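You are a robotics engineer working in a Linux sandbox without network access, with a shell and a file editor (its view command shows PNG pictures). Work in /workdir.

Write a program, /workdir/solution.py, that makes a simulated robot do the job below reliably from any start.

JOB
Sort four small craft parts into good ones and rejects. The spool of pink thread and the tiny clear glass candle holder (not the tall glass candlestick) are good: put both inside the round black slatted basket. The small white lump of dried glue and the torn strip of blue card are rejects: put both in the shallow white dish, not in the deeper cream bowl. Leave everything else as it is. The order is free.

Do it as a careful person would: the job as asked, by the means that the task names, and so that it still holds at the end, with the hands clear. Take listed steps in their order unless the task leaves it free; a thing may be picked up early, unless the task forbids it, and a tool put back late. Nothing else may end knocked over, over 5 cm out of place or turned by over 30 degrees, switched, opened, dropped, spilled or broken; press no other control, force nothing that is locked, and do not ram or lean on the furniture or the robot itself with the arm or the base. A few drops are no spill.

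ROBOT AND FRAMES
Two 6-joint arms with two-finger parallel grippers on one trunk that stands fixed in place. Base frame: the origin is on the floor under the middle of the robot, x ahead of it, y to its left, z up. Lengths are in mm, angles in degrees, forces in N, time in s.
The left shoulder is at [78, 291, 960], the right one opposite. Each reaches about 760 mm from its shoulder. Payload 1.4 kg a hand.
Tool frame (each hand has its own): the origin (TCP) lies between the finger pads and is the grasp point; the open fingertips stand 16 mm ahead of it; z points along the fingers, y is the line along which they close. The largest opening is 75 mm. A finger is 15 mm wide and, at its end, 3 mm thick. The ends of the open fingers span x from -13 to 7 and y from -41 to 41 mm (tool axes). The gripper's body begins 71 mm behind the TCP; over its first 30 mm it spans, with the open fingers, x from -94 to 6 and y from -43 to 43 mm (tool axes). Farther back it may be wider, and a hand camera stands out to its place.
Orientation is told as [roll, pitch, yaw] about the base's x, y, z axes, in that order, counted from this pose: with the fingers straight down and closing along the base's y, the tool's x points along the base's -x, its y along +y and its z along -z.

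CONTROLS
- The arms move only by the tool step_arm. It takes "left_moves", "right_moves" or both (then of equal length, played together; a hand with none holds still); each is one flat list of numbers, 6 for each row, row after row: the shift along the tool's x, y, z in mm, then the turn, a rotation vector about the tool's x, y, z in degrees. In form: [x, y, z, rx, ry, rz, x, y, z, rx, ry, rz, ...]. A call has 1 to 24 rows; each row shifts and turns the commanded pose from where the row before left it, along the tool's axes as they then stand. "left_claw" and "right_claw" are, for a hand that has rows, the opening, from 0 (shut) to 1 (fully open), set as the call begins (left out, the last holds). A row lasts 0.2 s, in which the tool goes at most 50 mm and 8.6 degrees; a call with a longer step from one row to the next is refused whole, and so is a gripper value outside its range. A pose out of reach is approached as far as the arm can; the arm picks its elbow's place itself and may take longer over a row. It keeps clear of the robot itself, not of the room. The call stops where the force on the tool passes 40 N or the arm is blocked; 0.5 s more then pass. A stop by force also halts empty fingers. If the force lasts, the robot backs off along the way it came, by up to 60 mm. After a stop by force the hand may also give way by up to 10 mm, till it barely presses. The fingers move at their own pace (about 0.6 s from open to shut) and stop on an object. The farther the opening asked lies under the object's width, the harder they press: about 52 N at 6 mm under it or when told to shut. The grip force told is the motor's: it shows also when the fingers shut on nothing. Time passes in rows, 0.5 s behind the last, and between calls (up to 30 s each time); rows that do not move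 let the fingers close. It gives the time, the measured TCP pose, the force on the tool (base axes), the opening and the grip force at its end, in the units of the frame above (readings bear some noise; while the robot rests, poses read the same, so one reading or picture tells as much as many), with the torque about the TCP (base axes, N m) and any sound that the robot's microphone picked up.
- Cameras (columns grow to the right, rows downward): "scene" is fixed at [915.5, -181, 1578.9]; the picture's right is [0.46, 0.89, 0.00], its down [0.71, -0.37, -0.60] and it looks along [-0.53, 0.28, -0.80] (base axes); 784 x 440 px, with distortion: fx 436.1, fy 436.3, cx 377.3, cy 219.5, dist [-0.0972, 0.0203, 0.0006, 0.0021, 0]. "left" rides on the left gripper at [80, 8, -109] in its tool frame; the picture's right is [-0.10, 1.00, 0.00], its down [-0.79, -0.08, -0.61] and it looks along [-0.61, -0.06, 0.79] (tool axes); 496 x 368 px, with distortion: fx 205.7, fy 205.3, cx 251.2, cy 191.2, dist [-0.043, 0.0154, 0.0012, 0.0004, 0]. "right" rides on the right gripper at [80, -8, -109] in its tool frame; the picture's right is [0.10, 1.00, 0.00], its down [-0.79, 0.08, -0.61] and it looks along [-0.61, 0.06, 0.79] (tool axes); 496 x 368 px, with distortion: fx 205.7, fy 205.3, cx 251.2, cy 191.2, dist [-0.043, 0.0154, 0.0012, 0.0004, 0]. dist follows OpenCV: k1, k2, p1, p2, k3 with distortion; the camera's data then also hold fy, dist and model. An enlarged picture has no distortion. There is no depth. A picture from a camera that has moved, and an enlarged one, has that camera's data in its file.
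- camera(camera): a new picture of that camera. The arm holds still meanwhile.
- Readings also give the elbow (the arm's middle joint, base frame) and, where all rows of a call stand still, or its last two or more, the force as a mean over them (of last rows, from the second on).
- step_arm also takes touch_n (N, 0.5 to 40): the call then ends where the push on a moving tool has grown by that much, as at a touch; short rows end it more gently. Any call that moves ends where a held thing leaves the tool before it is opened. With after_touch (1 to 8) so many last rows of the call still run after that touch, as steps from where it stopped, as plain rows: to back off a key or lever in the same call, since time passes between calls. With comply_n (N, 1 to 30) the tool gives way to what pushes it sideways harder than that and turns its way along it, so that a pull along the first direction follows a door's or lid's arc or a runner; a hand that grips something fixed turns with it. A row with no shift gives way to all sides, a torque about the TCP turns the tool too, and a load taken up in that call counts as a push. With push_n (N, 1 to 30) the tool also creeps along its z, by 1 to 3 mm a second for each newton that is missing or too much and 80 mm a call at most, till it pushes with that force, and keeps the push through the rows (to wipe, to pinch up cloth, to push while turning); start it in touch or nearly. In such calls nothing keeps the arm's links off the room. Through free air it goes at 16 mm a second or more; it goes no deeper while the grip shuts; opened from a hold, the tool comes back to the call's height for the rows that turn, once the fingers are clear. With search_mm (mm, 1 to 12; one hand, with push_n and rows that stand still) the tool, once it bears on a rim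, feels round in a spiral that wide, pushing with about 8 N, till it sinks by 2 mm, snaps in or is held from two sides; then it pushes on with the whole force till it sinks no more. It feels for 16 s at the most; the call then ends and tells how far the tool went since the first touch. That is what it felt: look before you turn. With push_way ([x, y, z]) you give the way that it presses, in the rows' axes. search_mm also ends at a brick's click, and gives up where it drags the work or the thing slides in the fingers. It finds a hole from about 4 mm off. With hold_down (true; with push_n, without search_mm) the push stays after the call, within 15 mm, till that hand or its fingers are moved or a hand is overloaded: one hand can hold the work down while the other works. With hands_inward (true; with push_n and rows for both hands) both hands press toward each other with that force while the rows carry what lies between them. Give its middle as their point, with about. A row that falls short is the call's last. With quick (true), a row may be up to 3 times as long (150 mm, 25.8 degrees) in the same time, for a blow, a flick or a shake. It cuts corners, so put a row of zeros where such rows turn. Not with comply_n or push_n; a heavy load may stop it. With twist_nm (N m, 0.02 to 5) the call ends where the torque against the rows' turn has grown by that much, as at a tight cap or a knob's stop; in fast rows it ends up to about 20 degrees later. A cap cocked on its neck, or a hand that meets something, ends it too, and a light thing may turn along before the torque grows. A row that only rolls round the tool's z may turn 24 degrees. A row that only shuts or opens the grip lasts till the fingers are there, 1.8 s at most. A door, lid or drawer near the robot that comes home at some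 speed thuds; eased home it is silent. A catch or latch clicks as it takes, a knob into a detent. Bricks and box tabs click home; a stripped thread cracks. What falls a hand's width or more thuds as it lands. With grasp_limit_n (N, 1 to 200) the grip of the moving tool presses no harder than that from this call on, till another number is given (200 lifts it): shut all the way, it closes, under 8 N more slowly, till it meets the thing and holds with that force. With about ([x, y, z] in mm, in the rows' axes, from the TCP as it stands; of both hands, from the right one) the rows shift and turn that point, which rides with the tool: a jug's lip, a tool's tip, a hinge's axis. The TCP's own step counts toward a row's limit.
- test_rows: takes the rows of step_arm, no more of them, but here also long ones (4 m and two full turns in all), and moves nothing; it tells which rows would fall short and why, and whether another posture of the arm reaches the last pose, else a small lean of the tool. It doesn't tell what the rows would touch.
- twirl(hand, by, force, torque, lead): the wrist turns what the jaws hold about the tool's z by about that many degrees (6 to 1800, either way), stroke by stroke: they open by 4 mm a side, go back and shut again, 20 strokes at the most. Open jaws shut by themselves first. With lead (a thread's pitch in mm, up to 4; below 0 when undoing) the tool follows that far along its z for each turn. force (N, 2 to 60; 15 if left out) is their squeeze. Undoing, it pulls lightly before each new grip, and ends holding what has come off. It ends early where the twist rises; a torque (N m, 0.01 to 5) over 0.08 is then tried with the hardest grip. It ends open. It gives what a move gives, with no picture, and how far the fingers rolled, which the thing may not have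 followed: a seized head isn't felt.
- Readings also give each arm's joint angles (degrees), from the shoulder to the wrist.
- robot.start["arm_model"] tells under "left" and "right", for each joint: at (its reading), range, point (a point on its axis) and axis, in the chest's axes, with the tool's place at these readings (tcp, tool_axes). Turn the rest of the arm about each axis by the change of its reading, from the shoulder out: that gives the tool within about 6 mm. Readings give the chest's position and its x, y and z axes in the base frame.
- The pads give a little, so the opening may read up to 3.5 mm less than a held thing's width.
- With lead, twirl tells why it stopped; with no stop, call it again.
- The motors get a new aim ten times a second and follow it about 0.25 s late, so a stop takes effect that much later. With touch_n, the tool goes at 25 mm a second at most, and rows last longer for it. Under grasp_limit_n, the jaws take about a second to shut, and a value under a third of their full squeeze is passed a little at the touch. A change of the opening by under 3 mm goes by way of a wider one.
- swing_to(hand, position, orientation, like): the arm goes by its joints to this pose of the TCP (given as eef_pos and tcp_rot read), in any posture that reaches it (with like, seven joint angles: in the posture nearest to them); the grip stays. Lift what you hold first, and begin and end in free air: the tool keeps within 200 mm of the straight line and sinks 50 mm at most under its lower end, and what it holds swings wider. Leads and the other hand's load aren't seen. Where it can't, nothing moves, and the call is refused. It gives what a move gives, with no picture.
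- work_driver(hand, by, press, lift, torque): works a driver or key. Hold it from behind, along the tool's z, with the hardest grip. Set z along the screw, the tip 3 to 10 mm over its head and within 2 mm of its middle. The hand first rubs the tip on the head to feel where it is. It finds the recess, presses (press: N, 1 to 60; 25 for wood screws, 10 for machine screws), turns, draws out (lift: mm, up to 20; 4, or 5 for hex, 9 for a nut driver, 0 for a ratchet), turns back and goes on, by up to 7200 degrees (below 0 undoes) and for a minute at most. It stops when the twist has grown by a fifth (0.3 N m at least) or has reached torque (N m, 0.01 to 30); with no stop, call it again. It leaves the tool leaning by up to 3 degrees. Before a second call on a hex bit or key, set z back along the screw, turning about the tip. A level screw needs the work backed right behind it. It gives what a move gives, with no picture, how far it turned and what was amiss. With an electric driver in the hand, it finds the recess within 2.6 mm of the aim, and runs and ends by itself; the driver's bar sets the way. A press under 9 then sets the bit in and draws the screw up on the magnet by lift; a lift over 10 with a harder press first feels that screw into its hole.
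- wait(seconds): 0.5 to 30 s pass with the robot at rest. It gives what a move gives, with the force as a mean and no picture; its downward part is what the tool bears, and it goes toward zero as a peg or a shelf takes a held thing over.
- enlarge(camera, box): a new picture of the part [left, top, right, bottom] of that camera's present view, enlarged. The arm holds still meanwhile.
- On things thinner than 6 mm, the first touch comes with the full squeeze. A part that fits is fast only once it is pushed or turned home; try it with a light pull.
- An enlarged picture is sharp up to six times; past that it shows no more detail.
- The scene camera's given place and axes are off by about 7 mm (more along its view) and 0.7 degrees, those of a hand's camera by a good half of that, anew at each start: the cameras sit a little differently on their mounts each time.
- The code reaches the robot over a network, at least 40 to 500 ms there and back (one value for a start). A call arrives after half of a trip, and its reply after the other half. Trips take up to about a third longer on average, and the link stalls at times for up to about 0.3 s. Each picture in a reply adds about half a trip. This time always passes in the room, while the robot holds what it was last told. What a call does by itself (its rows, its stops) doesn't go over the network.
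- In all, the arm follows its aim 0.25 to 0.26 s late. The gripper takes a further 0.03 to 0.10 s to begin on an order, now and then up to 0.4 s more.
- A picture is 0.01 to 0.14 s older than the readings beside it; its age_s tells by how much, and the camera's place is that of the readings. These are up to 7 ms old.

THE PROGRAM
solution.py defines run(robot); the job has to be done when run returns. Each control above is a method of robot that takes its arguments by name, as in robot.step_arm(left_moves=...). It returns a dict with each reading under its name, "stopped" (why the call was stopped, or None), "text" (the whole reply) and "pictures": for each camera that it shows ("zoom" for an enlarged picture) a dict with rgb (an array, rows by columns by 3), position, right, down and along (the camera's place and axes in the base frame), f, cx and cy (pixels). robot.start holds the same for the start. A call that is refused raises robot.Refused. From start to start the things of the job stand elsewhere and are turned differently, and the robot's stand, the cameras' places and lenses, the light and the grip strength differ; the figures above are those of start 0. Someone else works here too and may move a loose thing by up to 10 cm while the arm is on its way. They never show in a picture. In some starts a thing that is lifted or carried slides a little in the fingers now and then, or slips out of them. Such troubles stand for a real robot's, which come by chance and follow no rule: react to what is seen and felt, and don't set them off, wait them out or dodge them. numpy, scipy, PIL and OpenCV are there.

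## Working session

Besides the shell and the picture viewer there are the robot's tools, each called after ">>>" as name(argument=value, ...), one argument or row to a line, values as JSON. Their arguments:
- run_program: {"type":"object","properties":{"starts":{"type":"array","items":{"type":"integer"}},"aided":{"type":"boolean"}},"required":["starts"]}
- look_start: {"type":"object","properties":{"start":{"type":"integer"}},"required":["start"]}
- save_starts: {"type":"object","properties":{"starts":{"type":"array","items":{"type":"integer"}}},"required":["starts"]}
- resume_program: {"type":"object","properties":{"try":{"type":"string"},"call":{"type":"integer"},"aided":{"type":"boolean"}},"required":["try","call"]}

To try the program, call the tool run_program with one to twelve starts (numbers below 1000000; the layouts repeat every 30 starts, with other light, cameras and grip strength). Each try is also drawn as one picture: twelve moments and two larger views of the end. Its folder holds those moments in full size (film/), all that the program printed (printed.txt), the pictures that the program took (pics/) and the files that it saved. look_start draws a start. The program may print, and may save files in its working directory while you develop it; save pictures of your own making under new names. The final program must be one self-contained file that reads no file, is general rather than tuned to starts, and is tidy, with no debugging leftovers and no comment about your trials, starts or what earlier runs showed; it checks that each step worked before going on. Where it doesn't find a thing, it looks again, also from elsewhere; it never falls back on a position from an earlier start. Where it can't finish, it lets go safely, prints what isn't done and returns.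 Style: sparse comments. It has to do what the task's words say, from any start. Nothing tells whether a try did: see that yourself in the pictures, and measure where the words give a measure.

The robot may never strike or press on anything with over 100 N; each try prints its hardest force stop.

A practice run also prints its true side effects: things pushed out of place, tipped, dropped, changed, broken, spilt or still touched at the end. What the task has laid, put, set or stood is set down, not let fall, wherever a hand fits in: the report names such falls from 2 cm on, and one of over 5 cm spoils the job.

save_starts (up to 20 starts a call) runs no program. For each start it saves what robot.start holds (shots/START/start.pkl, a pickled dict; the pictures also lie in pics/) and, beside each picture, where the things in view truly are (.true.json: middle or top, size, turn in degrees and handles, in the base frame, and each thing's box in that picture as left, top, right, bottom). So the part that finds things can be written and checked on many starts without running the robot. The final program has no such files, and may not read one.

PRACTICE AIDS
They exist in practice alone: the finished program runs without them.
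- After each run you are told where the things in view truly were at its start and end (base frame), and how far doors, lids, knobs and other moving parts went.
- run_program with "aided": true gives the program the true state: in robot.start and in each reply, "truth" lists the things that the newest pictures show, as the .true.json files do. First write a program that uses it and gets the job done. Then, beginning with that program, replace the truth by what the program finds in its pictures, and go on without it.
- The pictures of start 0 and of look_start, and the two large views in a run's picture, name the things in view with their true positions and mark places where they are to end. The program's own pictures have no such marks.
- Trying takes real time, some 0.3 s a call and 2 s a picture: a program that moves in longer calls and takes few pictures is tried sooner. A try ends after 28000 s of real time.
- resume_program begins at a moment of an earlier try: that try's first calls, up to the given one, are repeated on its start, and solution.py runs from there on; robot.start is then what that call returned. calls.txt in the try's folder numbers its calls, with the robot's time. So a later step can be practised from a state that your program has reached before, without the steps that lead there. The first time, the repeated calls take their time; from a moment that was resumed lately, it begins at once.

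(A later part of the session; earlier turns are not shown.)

View /workdir/v/m0.png

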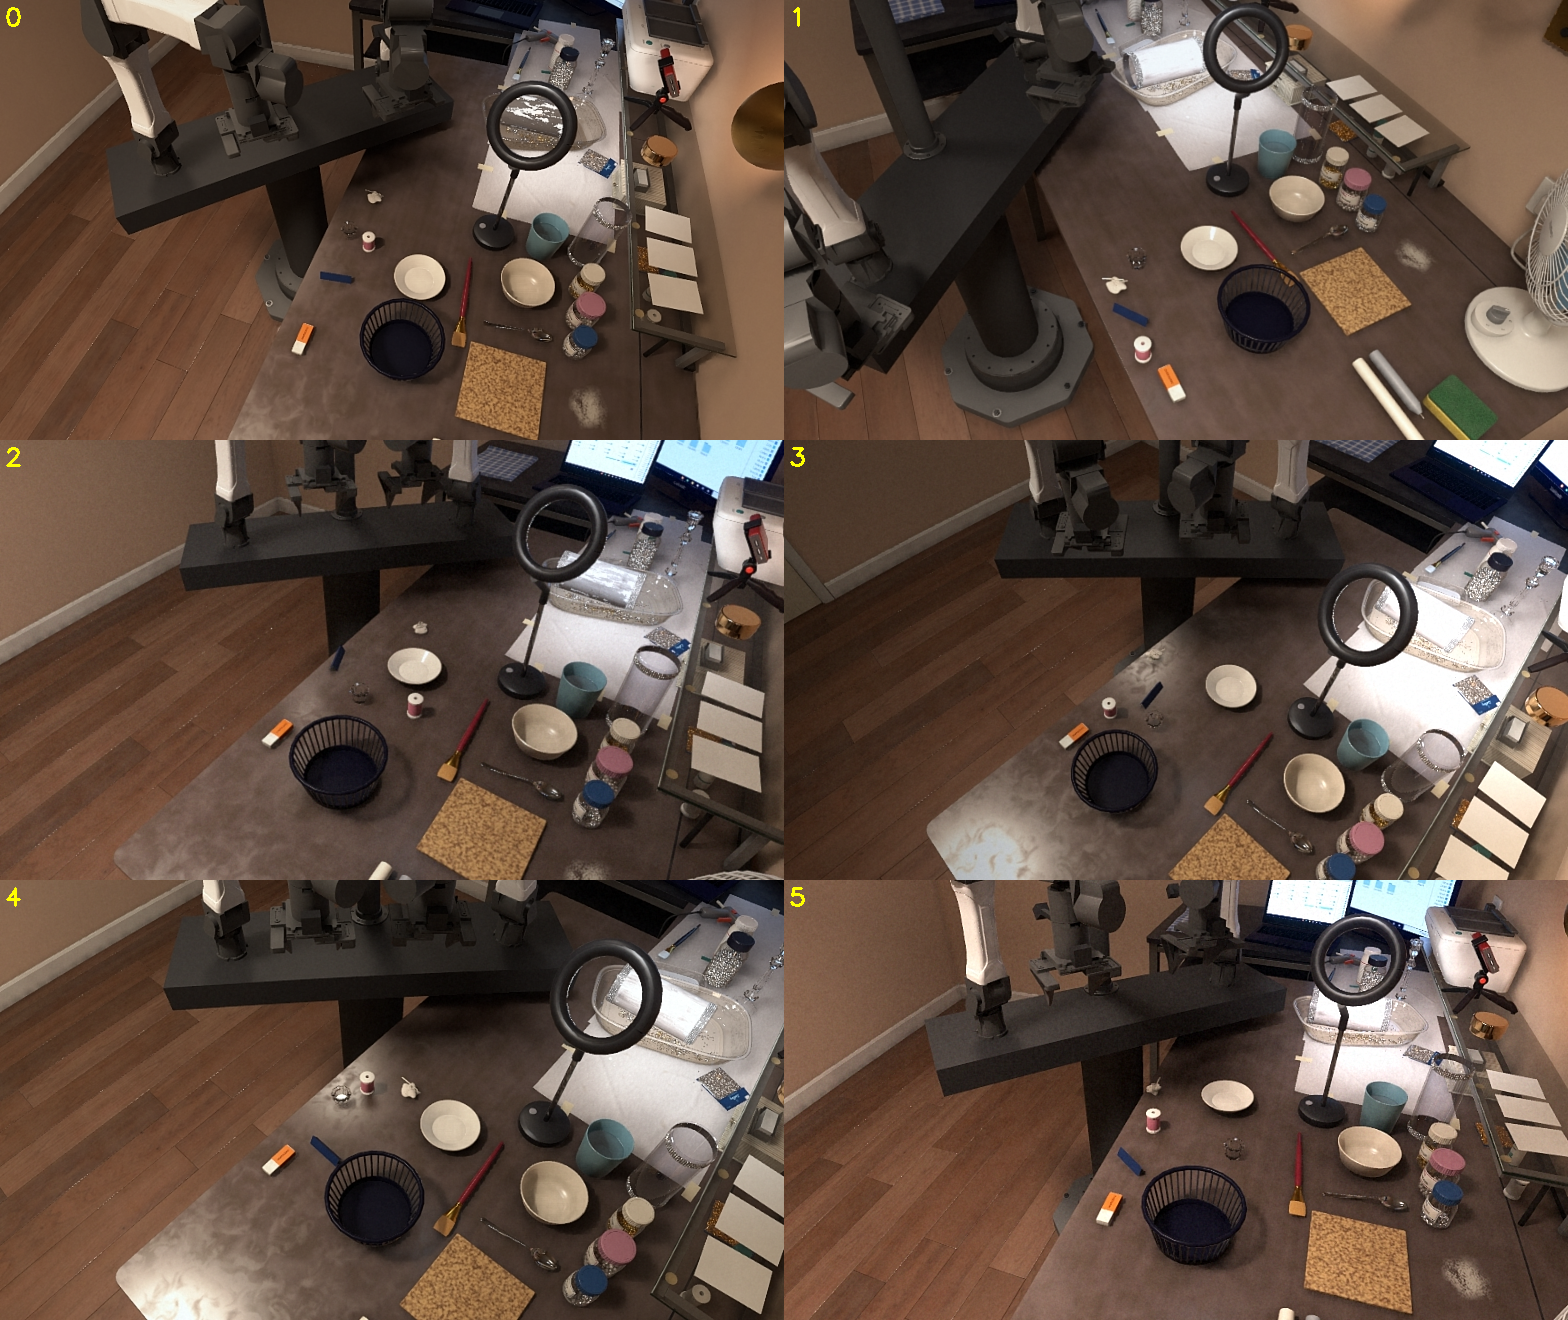

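View /workdir/v/m6.png

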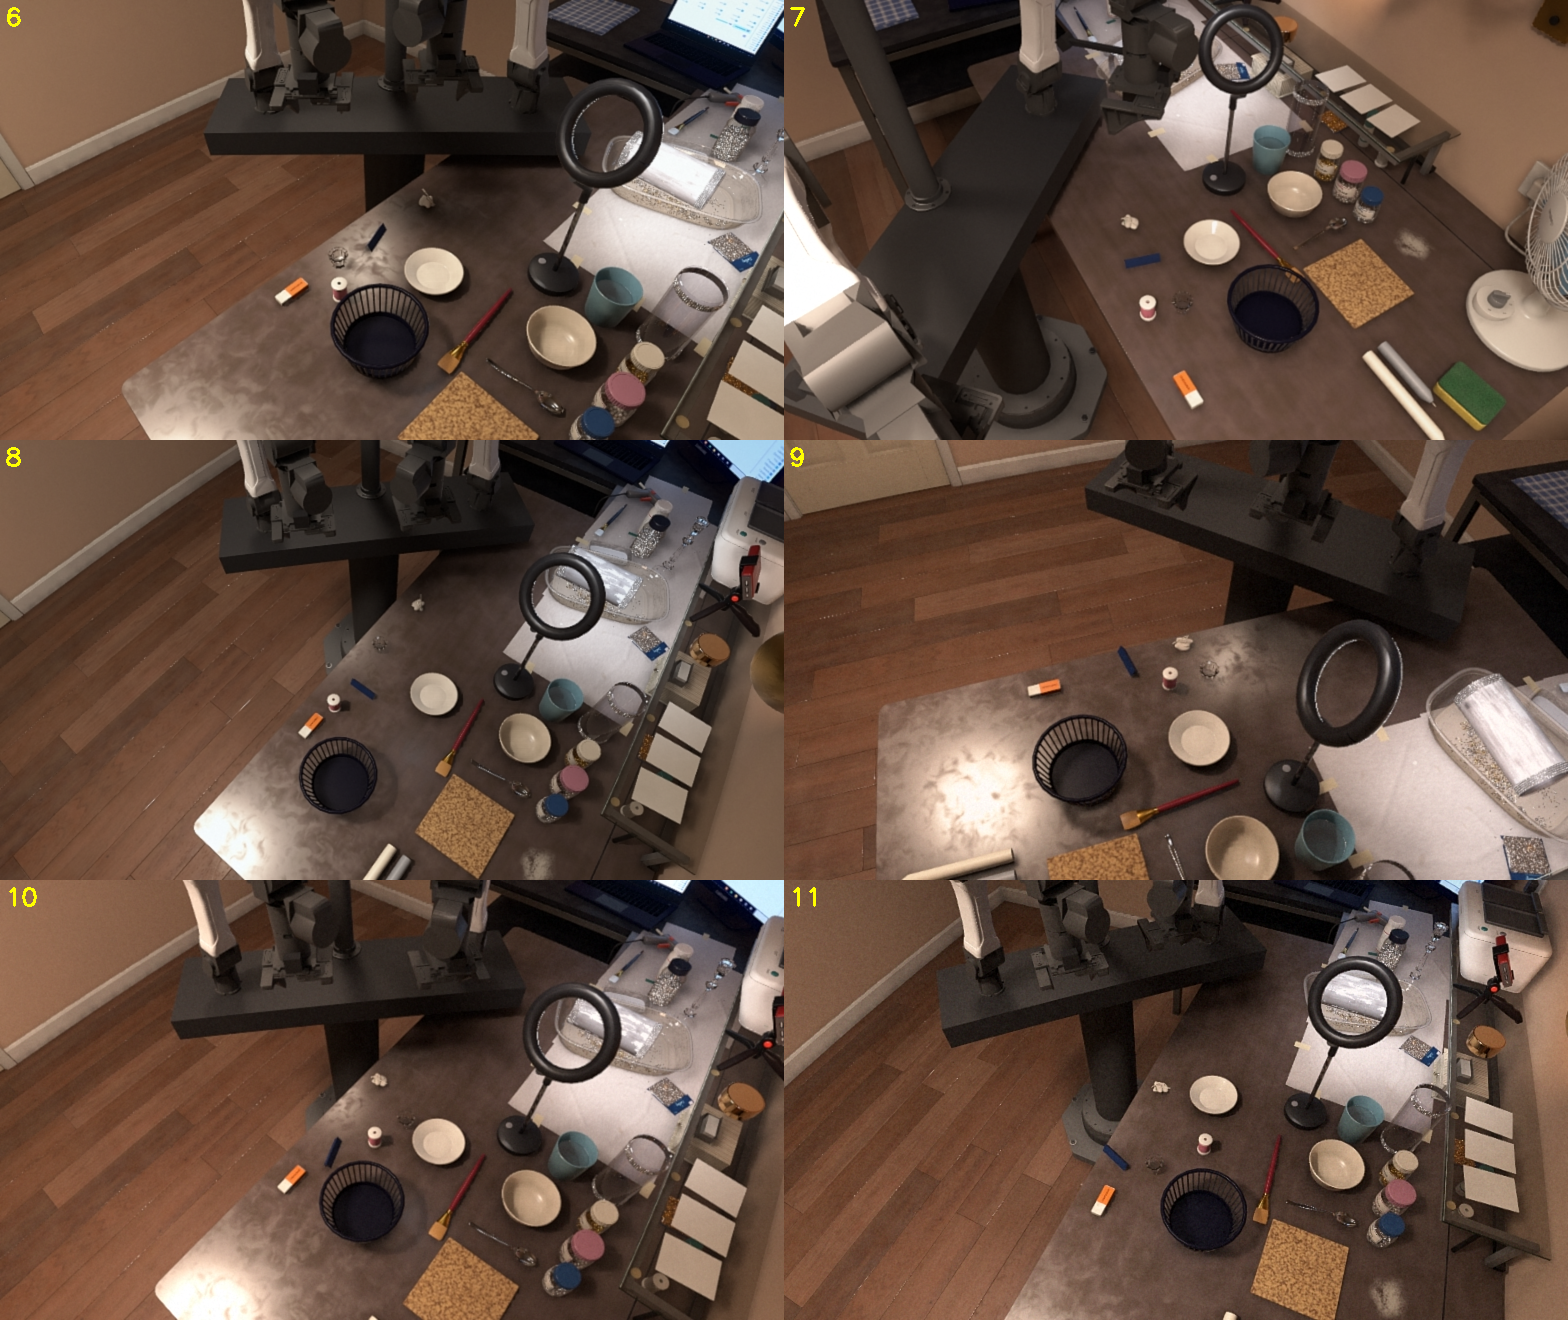

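```bash
cd /workdir; cat > crops.py <<'E'
import pickle,cv2,numpy as np,sys,json
def load(s): return pickle.load(open(f'shots/{s}/start.pkl','rb'))
names=['thread spool','small glass candle holder','dried glue wad','torn card scrap']
for cam in ['scene','left','right']:
  rows=[]
  for n in names:
    tiles=[]
    for s in range(40):
        im=load(s)['pictures'][cam]['rgb'][:,:,::-1]
        T={t['name']:t for t in json.load(open(f'shots/{s}/pics/000_{cam}.true.json'))['things']}
        if n in T:
            b=T[n]['box'];c=((b[0]+b[2])/2,(b[1]+b[3])/2)
            t=cv2.resize(cv2.getRectSubPix(np.ascontiguousarray(im),(40,40),c),(76,76),interpolation=cv2.INTER_CUBIC)
        else: t=np.zeros((76,76,3),np.uint8)
        cv2.putText(t,str(s),(1,10),0,0.35,(0,255,255),1)
        tiles.append(t)
    rows+= [np.hstack(tiles[:20]),np.hstack(tiles[20:])]
  cv2.imwrite(f'v/c_{cam}.png',np.vstack(rows))
E
python3 crops.py
```

```text
Traceback (most recent call last):
  File "/workdir/crops.py", line 12, in <module>
    b=T[n]['box'];c=((b[0]+b[2])/2,(b[1]+b[3])/2)
      ~~~~^^^^^^^
KeyError: 'box'
```

View /workdir/v/c_scene.png

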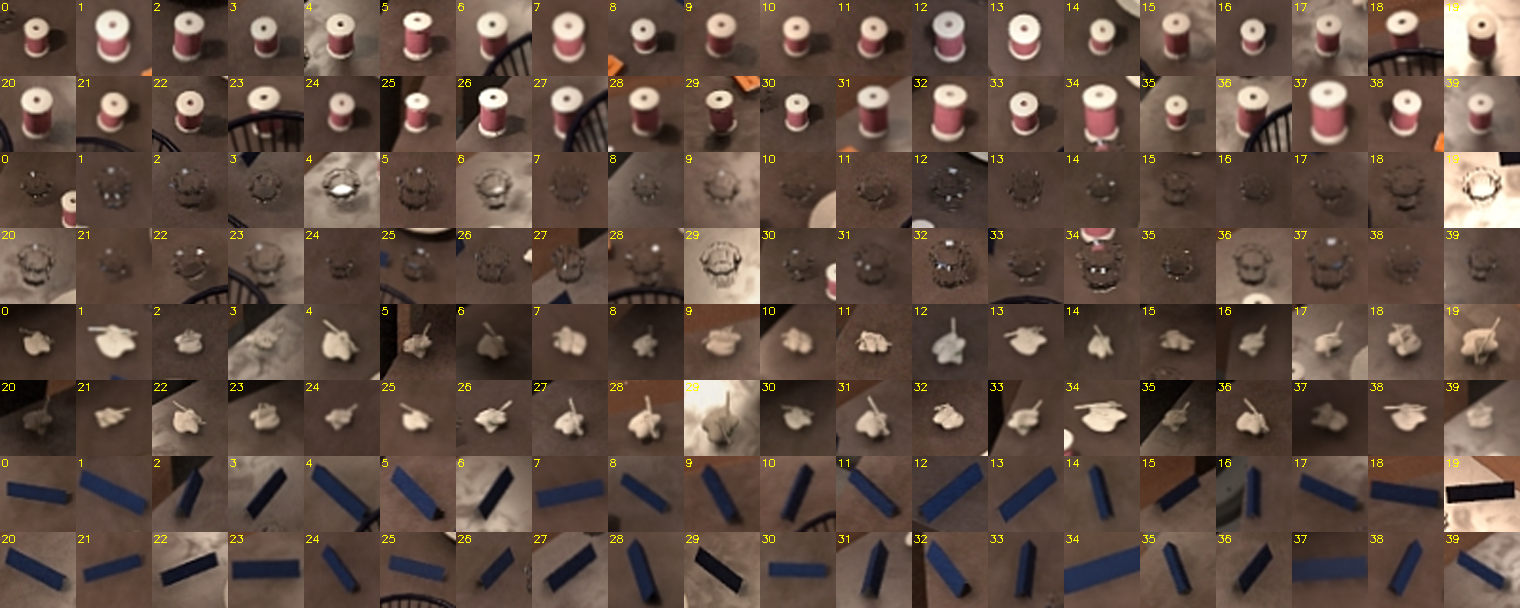

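```bash
cd /workdir; cat > common.py <<'E'
import pickle,cv2,numpy as np,json
from scipy.spatial.transform import Rotation as Rot
np.set_printoptions(precision=1,suppress=True,linewidth=160)
def load(s): return pickle.load(open(f'shots/{s}/start.pkl','rb'))
def truth(s,c): return {t['name']:t for t in json.load(open(f'shots/{s}/pics/000_{c}.true.json'))['things']}
def proj(p,X):
    X=np.atleast_2d(np.array(X,float))
    R=np.array([p['right'],p['down'],p['along']])
    K=np.array([[p['f'],0,p['cx']],[0,p.get('fy',p['f']),p['cy']],[0,0,1]])
    Y=(X-p['position'])@R.T
    return cv2.projectPoints(Y,np.zeros(3),np.zeros(3),K,np.array(p.get('dist',np.zeros(5)),float))[0][:,0]
E
cat > a1.py <<'E'
from common import *
N=['thread spool','small glass candle holder','dried glue wad','torn card scrap','trinket dish','round slatted basket']
for s in range(30):
    T=truth(s,'scene')
    out=[]
    for n in N:
        c=np.array(T[n]['centre'])
        out.append('%4d/%4d'%(np.hypot(c[0]-60,c[1]-300)-20,np.hypot(c[0]-60,c[1]+300)-20))
    C=np.array([T[n]['centre'][:2] for n in N])
    D=np.linalg.norm(C[:,None]-C[None],axis=2)+np.eye(6)*1e3
    print('%2d'%s,'  '.join(out),' min part-part %d part-dish %d part-basket %d'%(D[:4,:4].min(),D[:4,4].min(),D[:4,5].min()))
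for s in range(8):
    st=load(s)
    for c in ['scene','left','right']:
        T=truth(s,c);p=st['pictures'][c]
        e=[]
        for n in N[:5]:
            if n in T and 'box' in T[n]:
                b=T[n]['box'];e.append(np.array([b[0]+b[2],b[1]+b[3]])/2-proj(p,T[n]['centre'])[0])
        print(s,c,*e)
for s in range(4):
    m=load(s)['arm_model']['right']
    P=np.array(m['point']);print(m['at'],np.linalg.norm(np.diff(P,axis=0),axis=1),np.array(m['tool_axes'])@(P[-1]-m['tcp']), load(s)['chest position'])
E
python3 a1.py
```

```text
 0  411/ 480   384/ 426   267/ 469   501/ 448   497/ 613   649/ 650  min part-part 58 part-dish 140 part-basket 212
 1  687/ 450   503/ 436   537/ 391   605/ 419   562/ 576   732/ 644  min part-part 65 part-dish 140 part-basket 212
 2  603/ 627   603/ 532   350/ 491   530/ 410   495/ 552   783/ 677  min part-part 111 part-dish 111 part-basket 185
 3  615/ 483   579/ 545   443/ 395   527/ 481   429/ 579   722/ 634  min part-part 69 part-dish 171 part-basket 143
 4  433/ 391   486/ 380   386/ 457   584/ 461   434/ 566   634/ 604  min part-part 55 part-dish 112 part-basket 144
 5  485/ 388   527/ 553   365/ 341   588/ 412   369/ 502   714/ 596  min part-part 103 part-dish 158 part-basket 187
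 6  597/ 483   546/ 408   301/ 405   451/ 392   460/ 537   634/ 604  min part-part 79 part-dish 146 part-basket 123
 7  494/ 399   515/ 462   295/ 472   387/ 437   454/ 569   635/ 603  min part-part 63 part-dish 137 part-basket 154
 8  685/ 518   492/ 435   321/ 437   610/ 506   565/ 622   829/ 692  min part-part 80 part-dish 165 part-basket 179
 9  523/ 496   446/ 486   461/ 401   582/ 444   546/ 625   744/ 688  min part-part 78 part-dish 134 part-basket 238
10  489/ 511   419/ 530   345/ 417   558/ 475   455/ 617   641/ 621  min part-part 81 part-dish 87 part-basket 146
11  599/ 636   657/ 586   452/ 468   657/ 517   466/ 590   760/ 733  min part-part 82 part-dish 124 part-basket 147
12  492/ 457   498/ 527   398/ 504   542/ 429   542/ 625   752/ 652  min part-part 67 part-dish 98 part-basket 249
13  577/ 395   391/ 415   272/ 490   488/ 390   453/ 565   634/ 604  min part-part 90 part-dish 153 part-basket 212
14  564/ 580   417/ 504   279/ 504   548/ 477   500/ 619   713/ 627  min part-part 108 part-dish 102 part-basket 155
15  644/ 518   438/ 454   361/ 404   465/ 335   560/ 572   793/ 627  min part-part 89 part-dish 138 part-basket 150
16  635/ 531   597/ 608   363/ 404   563/ 412   393/ 535   799/ 684  min part-part 120 part-dish 132 part-basket 175
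17  524/ 490   628/ 601   441/ 444   598/ 515   434/ 538   781/ 664  min part-part 74 part-dish 98 part-basket 159
18  658/ 433   556/ 471   335/ 450   518/ 359   461/ 517   683/ 562  min part-part 111 part-dish 125 part-basket 131
19  476/ 515   555/ 536   353/ 481   544/ 469   409/ 617   713/ 714  min part-part 69 part-dish 138 part-basket 191
20  609/ 570   462/ 515   284/ 419   538/ 453   500/ 619   735/ 640  min part-part 118 part-dish 103 part-basket 126
21  644/ 659   471/ 458   279/ 496   602/ 464   430/ 549   768/ 694  min part-part 137 part-dish 113 part-basket 137
22  625/ 642   698/ 601   389/ 469   543/ 506   517/ 589   759/ 733  min part-part 127 part-dish 106 part-basket 134
23  674/ 568   614/ 584   374/ 420   560/ 455   546/ 625   744/ 688  min part-part 83 part-dish 112 part-basket 120
24  665/ 675   445/ 506   377/ 561   627/ 564   566/ 674   824/ 734  min part-part 103 part-dish 122 part-basket 171
25  599/ 430   604/ 646   452/ 477   573/ 576   500/ 619   764/ 674  min part-part 70 part-dish 109 part-basket 184
26  653/ 463   463/ 487   416/ 522   456/ 431   569/ 620   787/ 666  min part-part 55 part-dish 144 part-basket 203
27  720/ 588   528/ 411   436/ 442   594/ 459   561/ 620   744/ 688  min part-part 71 part-dish 190 part-basket 113
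28  643/ 524   703/ 595   563/ 477   520/ 550   590/ 671   759/ 733  min part-part 75 part-dish 120 part-basket 145
29  658/ 581   443/ 574   316/ 524   573/ 512   578/ 612   831/ 745  min part-part 90 part-dish 111 part-basket 184
0 scene [1.2 3.1] [1.2 3.3] [0.8 2.3] [0.7 5.9] [1.6 2.5]
0 left [0.7 4.4] [-1.2  5. ] [-1.6  2.6] [-0.1  2.2] [2.7 5.8]
0 right [ 6.4 -5.6] [ 6.8 -4.3] [ 6.1 -7.7] [ 6.1 -5.6] [21.8 -9.7]
1 scene [-3.1  8.5] [-2.5  5.9] [-4.4  6.6] [-4.1  9.9] [-1.1  3.9]
1 left [  9.7 -11.4] [ 10.3 -10.6] [  9.8 -17. ] [ 12.2 -14. ]
1 right [-0.6 -3.9] [-2.7 -2.8] [-2.5 -1.7] [ 5.6 -0.7]
2 scene [-3.9 -0.7] [-4.2 -0.6] [-5.3 -0.7] [-3.7  1.2] [-3.8 -3.1]
2 left [-5.6  0.8] [1.3 4.4] [ 0.9 -4.2] [-1.9  3.5]
2 right [-3.7 -1.2] [-2.1 -2.8] [1.8 3.4] [ 1.1 -5.2] [-10.8   2.2]
3 scene [1.1 3. ] [1.7 2.9] [2.9 3.7] [1.6 4.5] [2.7 2. ]
3 left [-5.4 14.8] [-10.3  15.1] [-4.  11.8] [-7.2 10.4]
3 right [2.3 8.5] [2.7 6.2] [-0.7  4.8] [-0.6  3.9] [2.1 2. ]
4 scene [4.5 3.6] [3.7 2.4] [4.7 1.5] [4.5 4.2] [3.2 1.7]
4 left [ 7.9 -2.5] [ 7.7 -2.5] [ 8.1 -1.8] [ 6.3 -1.2]
4 right [-2.9 -0.7] [-4.3 -0.8] [-3.7  2.2] [-4.4 -4.1] [0.7 2.9]
5 scene [-0.7  1.9] [-0.   1.4] [-0.  -0.1] [-0.3  3.1] [-0.1 -0.6]
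5 left [ 5.8 -4.7] [ 2.6 -2.5] [ 7.9 -2.1] [ 5.1 -9. ] [ 5.5 -0.2]
5 right [1.1 2.4] [4.  3.3] [0.7 1.4] [2.2 3.4]
6 scene [4.1 4.7] [3.7 4. ] [4.2 2. ] [4.  6.5] [3.9 2.5]
6 left [ 1.2 -3. ] [ 4.2 -1.3] [ 4.6 -3.5] [ 1.5 -0.9]
6 right [8.  3.2] [7.9 3.6] [10.2 -1.7] [8.3 0.8] [14.7  3.7]
7 scene [  0.4 -12.6] [  0.4 -13.1] [  0.8 -12.4] [  0.7 -10.3] [  1.2 -13.9]
7 left [ 5.3 -1.2] [ 3.9 -0.4] [4.6 2.9] [ 5.3 -2.1] [3.3 1.2]
7 right [ 6.6 -2.4] [ 6.6 -2.5] [ 6.1 -4.3] [12.  -0.8]
[39.83, 8.33, 0.0, 87.2, 84.16, 89.63, 39.62] [ 45.5   0.  264.  252.2  83.9  53. ] [ -43.9    0.1 -131. ] [0.2, 0.0, 960.0]
[-43.56, 4.11, 0.0, 92.57, 83.14, 90.52, -43.51] [ 45.5   0.  264.  252.2  83.9  53. ] [ -44.    0. -131.] [0.0, -0.0, 959.9]
[40.2, 9.21, 0.0, 86.21, 84.45, 90.33, 40.02] [ 45.5   0.  264.  252.2  84.   52.9] [ -44.    -0.  -131.1] [-0.1, 0.1, 960.0]
[29.66, 13.75, 0.0, 80.73, 85.38, 90.58, 29.36] [ 45.5   0.  264.  252.2  83.9  53. ] [ -43.9   -0.  -131. ] [0.1, -0.1, 960.0]
```

```bash
cd /workdir; cat > solution.py <<'E'
import numpy as np, pickle, time
from scipy.spatial.transform import Rotation as Rot
np.set_printoptions(precision=1,suppress=True,linewidth=160)
R0=np.diag([-1.,1,-1])
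def pose(r,h):
    return np.array(r[h+'_eef_pos'],float), Rot.from_euler('xyz',r[h+'_tcp_rot'],degrees=True).as_matrix()@R0
def orient(az,tilt,roll):
    return Rot.from_euler('z',az,degrees=True).as_matrix()@Rot.from_euler('y',-tilt,degrees=True).as_matrix()@Rot.from_euler('z',roll,degrees=True).as_matrix()@R0
LOG=[]
def run(robot):
    last=[robot.start]
    def rec(tag,r):
        last[0]=r
        LOG.append((tag,{k:(v if k!='pictures' else {c:dict(p) for c,p in v.items()}) for k,v in r.items()}))
        pickle.dump(LOG,open('log.pkl','wb'))
    def go(h,p,R,**kw):
        p0,Ra=pose(last[0],h)
        w=Rot.from_matrix(Ra.T@R).as_rotvec(degrees=True)
        n=int(max(1,np.ceil(np.linalg.norm(p-p0)/30),np.ceil(np.linalg.norm(w)/7)))
        rows=[];Rc=Ra
        for i in range(n):
            rows+=list(Rc.T@(p-p0)/n)+list(w/n)
            Rc=Rc@Rot.from_rotvec(w/n,degrees=True).as_matrix()
        t=time.time()
        r=robot.step_arm(**{h+'_moves':[float(x) for x in rows]},**kw)
        rec('go',r)
        p1,R1=pose(r,h)
        print('go',n,p,'err',p1-p,Rot.from_matrix(R1@R.T).as_rotvec(degrees=True),r['stopped'],'F',r[h+'_wrist_force'],'q',r[h+'_joint angles'],'t',r['time'],list(r['pictures']),round(time.time()-t,1))
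        return r
    T={t['name']:t for t in robot.start['truth']} if isinstance(robot.start['truth'],list) else robot.start['truth']
    print(type(robot.start['truth']),list(T))
    print([a for a in dir(robot) if not a.startswith('_')])
    rec('start',robot.start)
    t=time.time()
    r=robot.enlarge(camera='scene',box=[300,170,460,330]);print(r['text'],time.time()-t,{k:(v if k!='rgb' else v.shape) for k,v in r['pictures']['zoom'].items()});rec('z',r)
    r=robot.enlarge(camera='scene',box=[280,180,410,253]);rec('z',r);print(r['pictures']['zoom']['rgb'].shape)
    c=np.array(T['thread spool']['centre'],float)
    R=orient(45,15,0)
    r=go('right',c+[0,0,150],R);print(r['text'])
    go('right',c+[0,0,150],R)
    go('right',c+[0,0,150],R)
    r=robot.wait(seconds=2);rec('w',r);print(r['text'])
    go('right',c+[0,0,70],R)
    go('right',c+[0,0,70],R)
    r=robot.camera(camera='right');rec('c',r);print(r['text'])
    r=robot.enlarge(camera='right',box=[150,100,350,250]);rec('z',r);print(r['pictures']['zoom']['rgb'].shape)
    r=robot.enlarge(camera='scene',box=[250,140,450,290]);rec('z',r)
    r=robot.step_arm(right_moves=[0]*18,right_claw=0);rec('shut',r);print(r['text'])
    r=robot.enlarge(camera='right',box=[150,100,350,250]);rec('z',r)
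    print(robot.test_rows(right_moves=[0,0,0,0,-40,0, -200,0,200,0,0,0]))
E
```

```text
(no output)
```

>>> run_program(
  starts=[0],
  aided=true,
)

```text
start 0: the program crashed; ended at 0 s after 2 calls; force stops 0; side effects: none; picture: runs/003_start0/film.png
truly, at the start (base frame, mm): thread spool middle [414.0, 54.0, 771.0], turned 78.0 degrees; round slatted basket middle [659.0, 2.0, 788.0], turned -45.0 degrees; small glass candle holder middle [361.0, 30.0, 764.0], turned 104.0 degrees; dried glue wad middle [292.0, 131.0, 756.0], turned -29.0 degrees; trinket dish middle [542.0, 111.0, 762.0], turned -141.0 degrees; torn card scrap middle [452.0, -44.0, 759.0], turned 53.0 degrees; ring light middle [514.0, 321.0, 955.0], turned -45.0 degrees; ring light key middle [493.0, 309.0, 772.0], slid to -0.0 (shut 0.0, open 2.0); eraser middle [553.0, -161.0, 756.0], turned -45.0 degrees; wide glue brush middle [624.0, 175.0, 756.0], turned -41.0 degrees; brush water cup middle [596.0, 401.0, 793.0], turned -45.0 degrees
truly, at the end (base frame, mm): thread spool middle [414.0, 54.0, 771.0], turned 78.0 degrees; round slatted basket middle [659.0, 2.0, 788.0], turned -45.0 degrees; small glass candle holder middle [361.0, 30.0, 764.0], turned 104.0 degrees; dried glue wad middle [292.0, 131.0, 756.0], turned -29.0 degrees; trinket dish middle [542.0, 111.0, 762.0], turned -141.0 degrees; torn card scrap middle [452.0, -44.0, 759.0], turned 53.0 degrees; ring light middle [514.0, 321.0, 955.0], turned -45.0 degrees; ring light key middle [493.0, 309.0, 772.0], slid to -0.0 (shut 0.0, open 2.0); eraser middle [553.0, -161.0, 756.0], turned -45.0 degrees; wide glue brush middle [624.0, 175.0, 756.0], turned -41.0 degrees; brush water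 cup middle [596.0, 401.0, 793.0], turned -45.0 degrees
truly, parts that move: ring light key slides from 0 (shut) to 2 (open) mm: -0 at the start, -0 to -0 on the way, -0 at the end
<class 'list'> ['thread spool', 'round slatted basket', 'small glass candle holder', 'dried glue wad', 'trinket dish', 'torn card scrap', 'ring light', 'ring light key', 'eraser', 'wide glue brush', 'brush water cup']
['Refused', 'start']
2.75 times; it has an f, cx and cy of its own 1.8024988174438477 {'position': array([ 915.5, -181. , 1578.9]), 'right': array([0.5, 0.9, 0. ]), 'down': array([ 0.7, -0.4, -0.6]), 'along': array([-0.5,  0.3, -0.8]), 'f': 1199.1, 'cx': 384.8, 'cy': 136.6, 'age_s': 0.035, 'rgb': (443, 784, 3)}
(443, 784, 3)
Traceback (most recent call last):
  File "solution.py", line 39, in run
    r=go('right',c+[0,0,150],R);print(r['text'])
  File "solution.py", line 17, in go
    p0,Ra=pose(last[0],h)
          ~~~~^^^^^^^^^^^
  File "solution.py", line 6, in pose
    return np.array(r[h+'_eef_pos'],float), Rot.from_euler('xyz',r[h+'_tcp_rot'],degrees=True).as_matrix()@R0
                    ~^^^^^^^^^^^^^^
KeyError: 'right_eef_pos'
```

```bash
cd /workdir; sed -i "s/        last\[0\]=r/        if 'right_eef_pos' in r: last[0]=r/" solution.py; ls runs/003_start0 runs/003_start0/*
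```

```text
runs/003_start0/calls.txt
runs/003_start0/film.png
runs/003_start0/log.pkl
runs/003_start0/printed.txt
runs/003_start0/solution.py

runs/003_start0:
calls.txt
film
film.png
log.pkl
pics
printed.txt
solution.py

runs/003_start0/film:
00_0s.png
01_0s.png
02_0s.png
03_0s.png
04_0s.png
05_0s.png
06_0s.png
07_0s.png
08_0s.png
09_0s.png
10_0s.png
11_0s.png

runs/003_start0/pics:
000_left.json
000_left.png
000_right.json
000_right.png
000_scene.json
000_scene.png
001_zoom.json
001_zoom.png
002_zoom.json
002_zoom.png
```

>>> run_program(
  starts=[0],
  aided=true,
)

```text
start 0: the program ran to its end; ended at 11 s after 14 calls; force stops 0; side effects: none; picture: runs/004_start0/film.png
truly, at the start (base frame, mm): thread spool middle [414.0, 54.0, 771.0], turned 78.0 degrees; round slatted basket middle [659.0, 2.0, 788.0], turned -45.0 degrees; small glass candle holder middle [361.0, 30.0, 764.0], turned 104.0 degrees; dried glue wad middle [292.0, 131.0, 756.0], turned -29.0 degrees; trinket dish middle [542.0, 111.0, 762.0], turned -141.0 degrees; torn card scrap middle [452.0, -44.0, 759.0], turned 53.0 degrees; ring light middle [514.0, 321.0, 955.0], turned -45.0 degrees; ring light key middle [493.0, 309.0, 772.0], slid to -0.0 (shut 0.0, open 2.0); eraser middle [553.0, -161.0, 756.0], turned -45.0 degrees; wide glue brush middle [624.0, 175.0, 756.0], turned -41.0 degrees; brush water cup middle [596.0, 401.0, 793.0], turned -45.0 degrees
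truly, at the end (base frame, mm): thread spool middle [414.0, 54.0, 771.0], turned 78.0 degrees; round slatted basket middle [659.0, 2.0, 788.0], turned -45.0 degrees; small glass candle holder middle [361.0, 30.0, 764.0], turned 104.0 degrees; dried glue wad middle [292.0, 131.0, 756.0], turned -29.0 degrees; trinket dish middle [542.0, 111.0, 762.0], turned -141.0 degrees; torn card scrap middle [452.0, -44.0, 759.0], turned 53.0 degrees; wide glue brush middle [624.0, 175.0, 756.0], turned -41.0 degrees; eraser middle [553.0, -161.0, 756.0], turned -45.0 degrees; ring light middle [514.0, 321.0, 955.0], turned -45.0 degrees; ring light key middle [493.0, 309.0, 772.0], slid to -0.0 (shut 0.0, open 2.0); bead bowl middle [665.0, 297.0, 773.0], turned -45.0 degrees; teaspoon middle [732.0, 230.0, 757.0], turned 47.0 degrees; brush water cup middle [596.0, 401.0, 793.0], turned -45.0 degrees; cork drying mat middle [813.0, 134.0, 753.0], turned -45.0 degrees
truly, parts that move: ring light key slides from 0 (shut) to 2 (open) mm: -0 at the start, -0 to -0 on the way, -0 at the end
1.0, 0.0, 0.0], [0.0, 1.0, 0.0], [0.0, 0.0, 1.0]]
{'stopped': None, 'text': 'right hand would fall short: row 2 (row 2: the arm is stretched; short by 79.0 mm and 0.0 degrees; no clear posture reaches the last pose from here)', 'right hand would fall short': 'row 2 (row 2: the arm is stretched; short by 79.0 mm and 0.0 degrees; no clear posture reaches the last pose from here)', 'truth': [{'name': 'thread spool', 'centre': [414.0, 54.0, 771.0], 'size': [28.0, 28.0, 43.0], 'yaw': 78.0, 'tilt': 0, 'foot_top_z': [750.0, 793.0]}, {'name': 'round slatted basket', 'centre': [659.0, 2.0, 788.0], 'size': [161.0, 161.0, 76.0], 'yaw': -45.0, 'tilt': 0, 'foot_top_z': [750.0, 826.0]}, {'name': 'small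 glass candle holder', 'centre': [361.0, 30.0, 764.0], 'size': [32.0, 30.0, 28.0], 'yaw': 104.0, 'tilt': 0, 'foot_top_z': [750.0, 778.0]}, {'name': 'dried glue wad', 'centre': [292.0, 131.0, 756.0], 'size': [34.0, 40.0, 20.0], 'yaw': -29.0, 'tilt': 19, 'foot_top_z': [738.0, 774.0]}, {'name': 'trinket dish', 'centre': [542.0, 111.0, 762.0], 'size': [110.0, 110.0, 24.0], 'yaw': -141.0, 'tilt': 0, 'foot_top_z': [750.0, 774.0]}, {'name': 'torn card scrap', 'centre': [452.0, -44.0, 759.0], 'size': [69.0, 18.0, 18.0], 'yaw': 53.0, 'tilt': 0, 'foot_top_z': [750.0, 767.0]}, {'name': 'wide glue brush', 'centre': [624.0, 175.0, 756.0], 'size': [212.0, 27.0, 12.0], 'yaw': -41.0, 'tilt': 0, 'foot_top_z': [750.0, 762.0]}, {'name': 'eraser', 'centre': [553.0, -161.0, 756.0], 'size': [62.0, 22.0, 12.0], 'yaw': -45.0, 'tilt': 0, 'foot_top_z': [750.0, 762.0]}, {'name': 'ring light', 'centre': [514.0, 321.0, 955.0], 'size': [109.0, 158.0, 411.0], 'yaw': -45.0, 'tilt': 0, 'foot_top_z': [750.0, 1161.0]}, {'name': 'ring light key', 'centre': [493.0, 309.0, 772.0], 'handles': [[493.0, 309.0, 774.0]], 'moves': 'slides', 'axis': [0.0, 0.0, -1.0], 'now': -0.0, 'shut_open': [0.0, 2.0]}, {'name': 'bead bowl', 'centre': [665.0, 297.0, 773.0], 'size': [112.0, 109.0, 46.0], 'yaw': -45.0, 'tilt': 0, 'foot_top_z': [750.0, 796.0]}, {'name': 'teaspoon', 'centre': [732.0, 230.0, 757.0], 'size': [140.0, 29.0, 14.0], 'yaw': 47.0, 'tilt': 0, 'foot_top_z': [750.0, 764.0], 'handles': [[719.0, 216.0, 757.0]]}, {'name': 'brush water cup', 'centre': [596.0, 401.0, 793.0], 'size': [80.0, 78.0, 85.0], 'yaw': -45.0, 'tilt': 0, 'foot_top_z': [750.0, 835.0]}, {'name': 'cork drying mat', 'centre': [813.0, 134.0, 753.0], 'size': [150.0, 150.0, 6.0], 'yaw': -45.0, 'tilt': 0, 'foot_top_z': [750.0, 756.0]}], 'pictures': {}}
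```

```bash
cd /workdir; cut -c1-260 runs/004_start0/printed.txt | grep -v -e '^left' -e chest | head -70; cat runs/004_start0/calls.txt | cut -c1-150; ls runs/004_start0/pics | grep png | tr '\n' ' '
```

```text
<class 'list'> ['thread spool', 'round slatted basket', 'small glass candle holder', 'dried glue wad', 'trinket dish', 'torn card scrap', 'ring light', 'ring light key', 'eraser', 'wide glue brush', 'brush water cup']
['Refused', 'start']
2.75 times; it has an f, cx and cy of its own 1.8074016571044922 {'position': array([ 915.5, -181. , 1578.9]), 'right': array([0.5, 0.9, 0. ]), 'down': array([ 0.7, -0.4, -0.6]), 'along': array([-0.5,  0.3, -0.8]), 'f': 1199.1, 'cx': 384.8, 'cy': 136.6, 'age_s
(443, 784, 3)
go 9 [414.  54. 921.] err [1.2 0.7 5.9] [ 0.4 -0.6 -0.5] None F [2.2, 3.0, 1.2] q [45.0, 53.8, 0.0, 37.6, 72.9, 90.2, 0.4] t 2.7 [] 2.0
time: 2.7
right_eef_pos: [415.2, 54.7, 926.9]
right_tcp_rot: [-0.1, -15.7, 44.5]
right_wrist_force: [2.2, 3.0, 1.2]
right_wrist_torque: [-0.05, -0.02, -0.1]
right_finger_gap: 75.0
right_grip_force: 0.0
right_joint angles: [45.0, 53.8, 0.0, 37.6, 72.9, 90.2, 0.4]
right_elbow: [224.9, -135.0, 1116.2]
right joints allow a turn about the tool's z of: [120.0, -40.0]
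go 1 [414.  54. 921.] err [ 0.3  0.2 -1.9] [-0.1  0.   0.1] None F [-4.1, -4.4, -1.5] q [45.0, 54.2, 0.0, 38.5, 72.4, 90.1, -0.1] t 3.5 [] 0.8
go 1 [414.  54. 921.] err [ 0.2  0.1 -1.8] [-0.1  0.   0.1] None F [-1.3, -1.4, -0.6] q [45.0, 54.2, 0.0, 38.5, 72.4, 90.1, -0.1] t 4.3 [] 0.6
time: 6.9
right_eef_pos: [414.2, 54.2, 919.2]
right_tcp_rot: [-0.1, -14.9, 45.1]
right_wrist_force: [0.2, -0.3, -0.3]
right_mean force: [-0.67, -0.88, 0.04]
right_wrist_torque: [0.03, -0.05, -0.05]
right_finger_gap: 75.0
right_grip_force: 0.2
right_joint angles: [45.0, 54.2, 0.0, 38.5, 72.4, 90.1, -0.1]
right_elbow: [225.1, -133.9, 1114.1]
go 3 [414.  54. 841.] err [-2.  -1.9 -5.9] [-0.8  0.6  0.2] None F [8.2, 7.7, 1.9] q [45.0, 53.8, 0.0, 58.3, 53.9, 90.1, -0.1] t 8.1 [] 1.8
go 1 [414.  54. 841.] err [-1.3 -1.4 -4.2] [-0.4  0.6  0. ] None F [3.6, 3.8, -1.0] q [45.0, 53.6, 0.0, 58.5, 53.6, 89.9, -0.1] t 8.9 [] 0.9
taken
(369, 496, 3)
time: 11.1
right_eef_pos: [412.9, 52.5, 836.9]
right_tcp_rot: [0.1, -14.3, 45.0]
right_wrist_force: [3.0, 3.2, -0.2]
right_mean force: [3.12, 3.57, -0.66]
right_wrist_torque: [-0.02, -0.01, 0.0]
right_finger_gap: 0.0
right_grip_force: 39.8
right_joint angles: [44.9, 53.5, 0.0, 58.5, 53.6, 89.8, -0.1]
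right_elbow: [223.9, -136.1, 1116.9]
right joints allow a turn about the tool's z of: [120.0, -50.0]
{'stopped': None, 'text': 'right hand would fall short: row 2 (row 2: the arm is stretched; short by 79.0 mm and 0.0 degrees; no clear posture reaches the last pose from here)', 'right hand would fall short': 'row 2 (row 2: the arm is stretched; short by 79.0 
1 0.1 s enlarge
2 0.2 s enlarge
3 2.7 s step_arm
4 3.5 s step_arm
5 4.3 s step_arm
6 6.9 s wait
7 8.1 s step_arm
8 8.9 s step_arm
9 9.0 s camera
10 9.1 s enlarge
11 9.3 s enlarge
12 11.1 s step_arm
13 11.2 s enlarge
14 11.3 s test_rows
000_left.png 000_right.png 000_scene.png 001_zoom.png 002_zoom.png 010_right.png 011_zoom.png 012_zoom.png 014_zoom.png 
```

View /workdir/runs/004_start0/film.png

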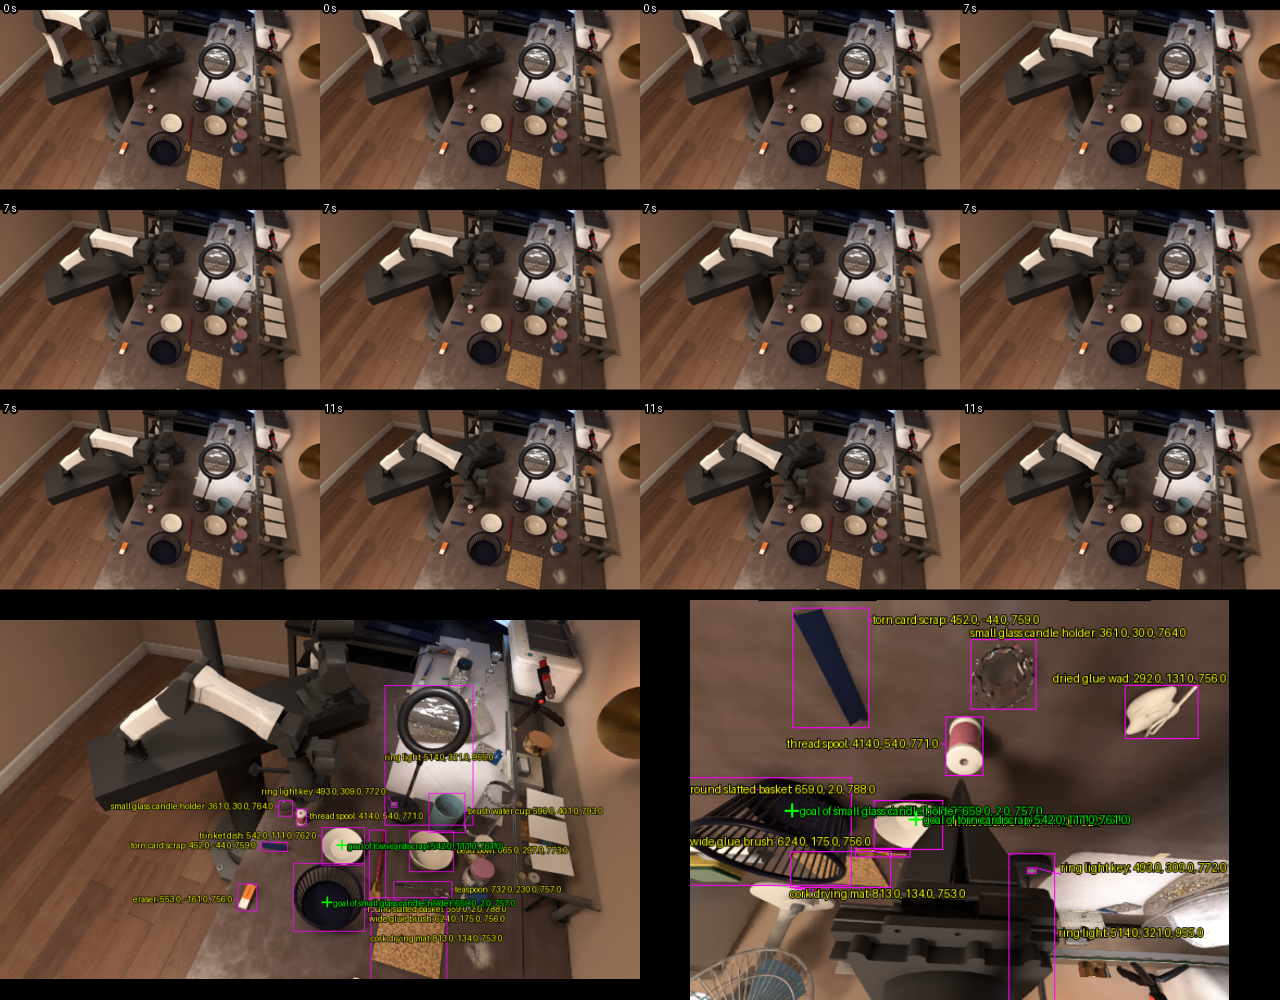

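```bash
cd /workdir; python3 -c "
import cv2,numpy as np
d='runs/004_start0/pics/'
r=lambda n:cv2.imread(d+n+'.png')
a=np.hstack([r('002_zoom'),r('012_zoom')])
b=np.hstack([r('010_right')[:368],r('011_zoom')[:368],r('014_zoom')[:368],np.zeros((368,80,3),np.uint8)])
cv2.imwrite('v/a.png',np.vstack([a,b]))
"; cat runs/004_start0/pics/011_zoom.json runs/004_start0/pics/010_right.json
```

```text
{"position": [343.5, -27.5, 921.9], "right": [-0.7723, 0.6349, -0.0226], "down": [0.3771, 0.4868, 0.788], "along": [0.5113, 0.6001, -0.6153], "f": 496.8, "cx": 251.1, "cy": 224.8, "age_s": 0.015}{"position": [343.5, -27.5, 921.9], "right": [-0.7723, 0.6349, -0.0226], "down": [0.3771, 0.4868, 0.788], "along": [0.5113, 0.6001, -0.6153], "f": 205.7, "cx": 251.2, "cy": 191.2, "fy": 205.3, "dist": [-0.043, 0.0154, 0.0012, 0.0004, 0], "model": "radial", "age_s": 0.029}
```

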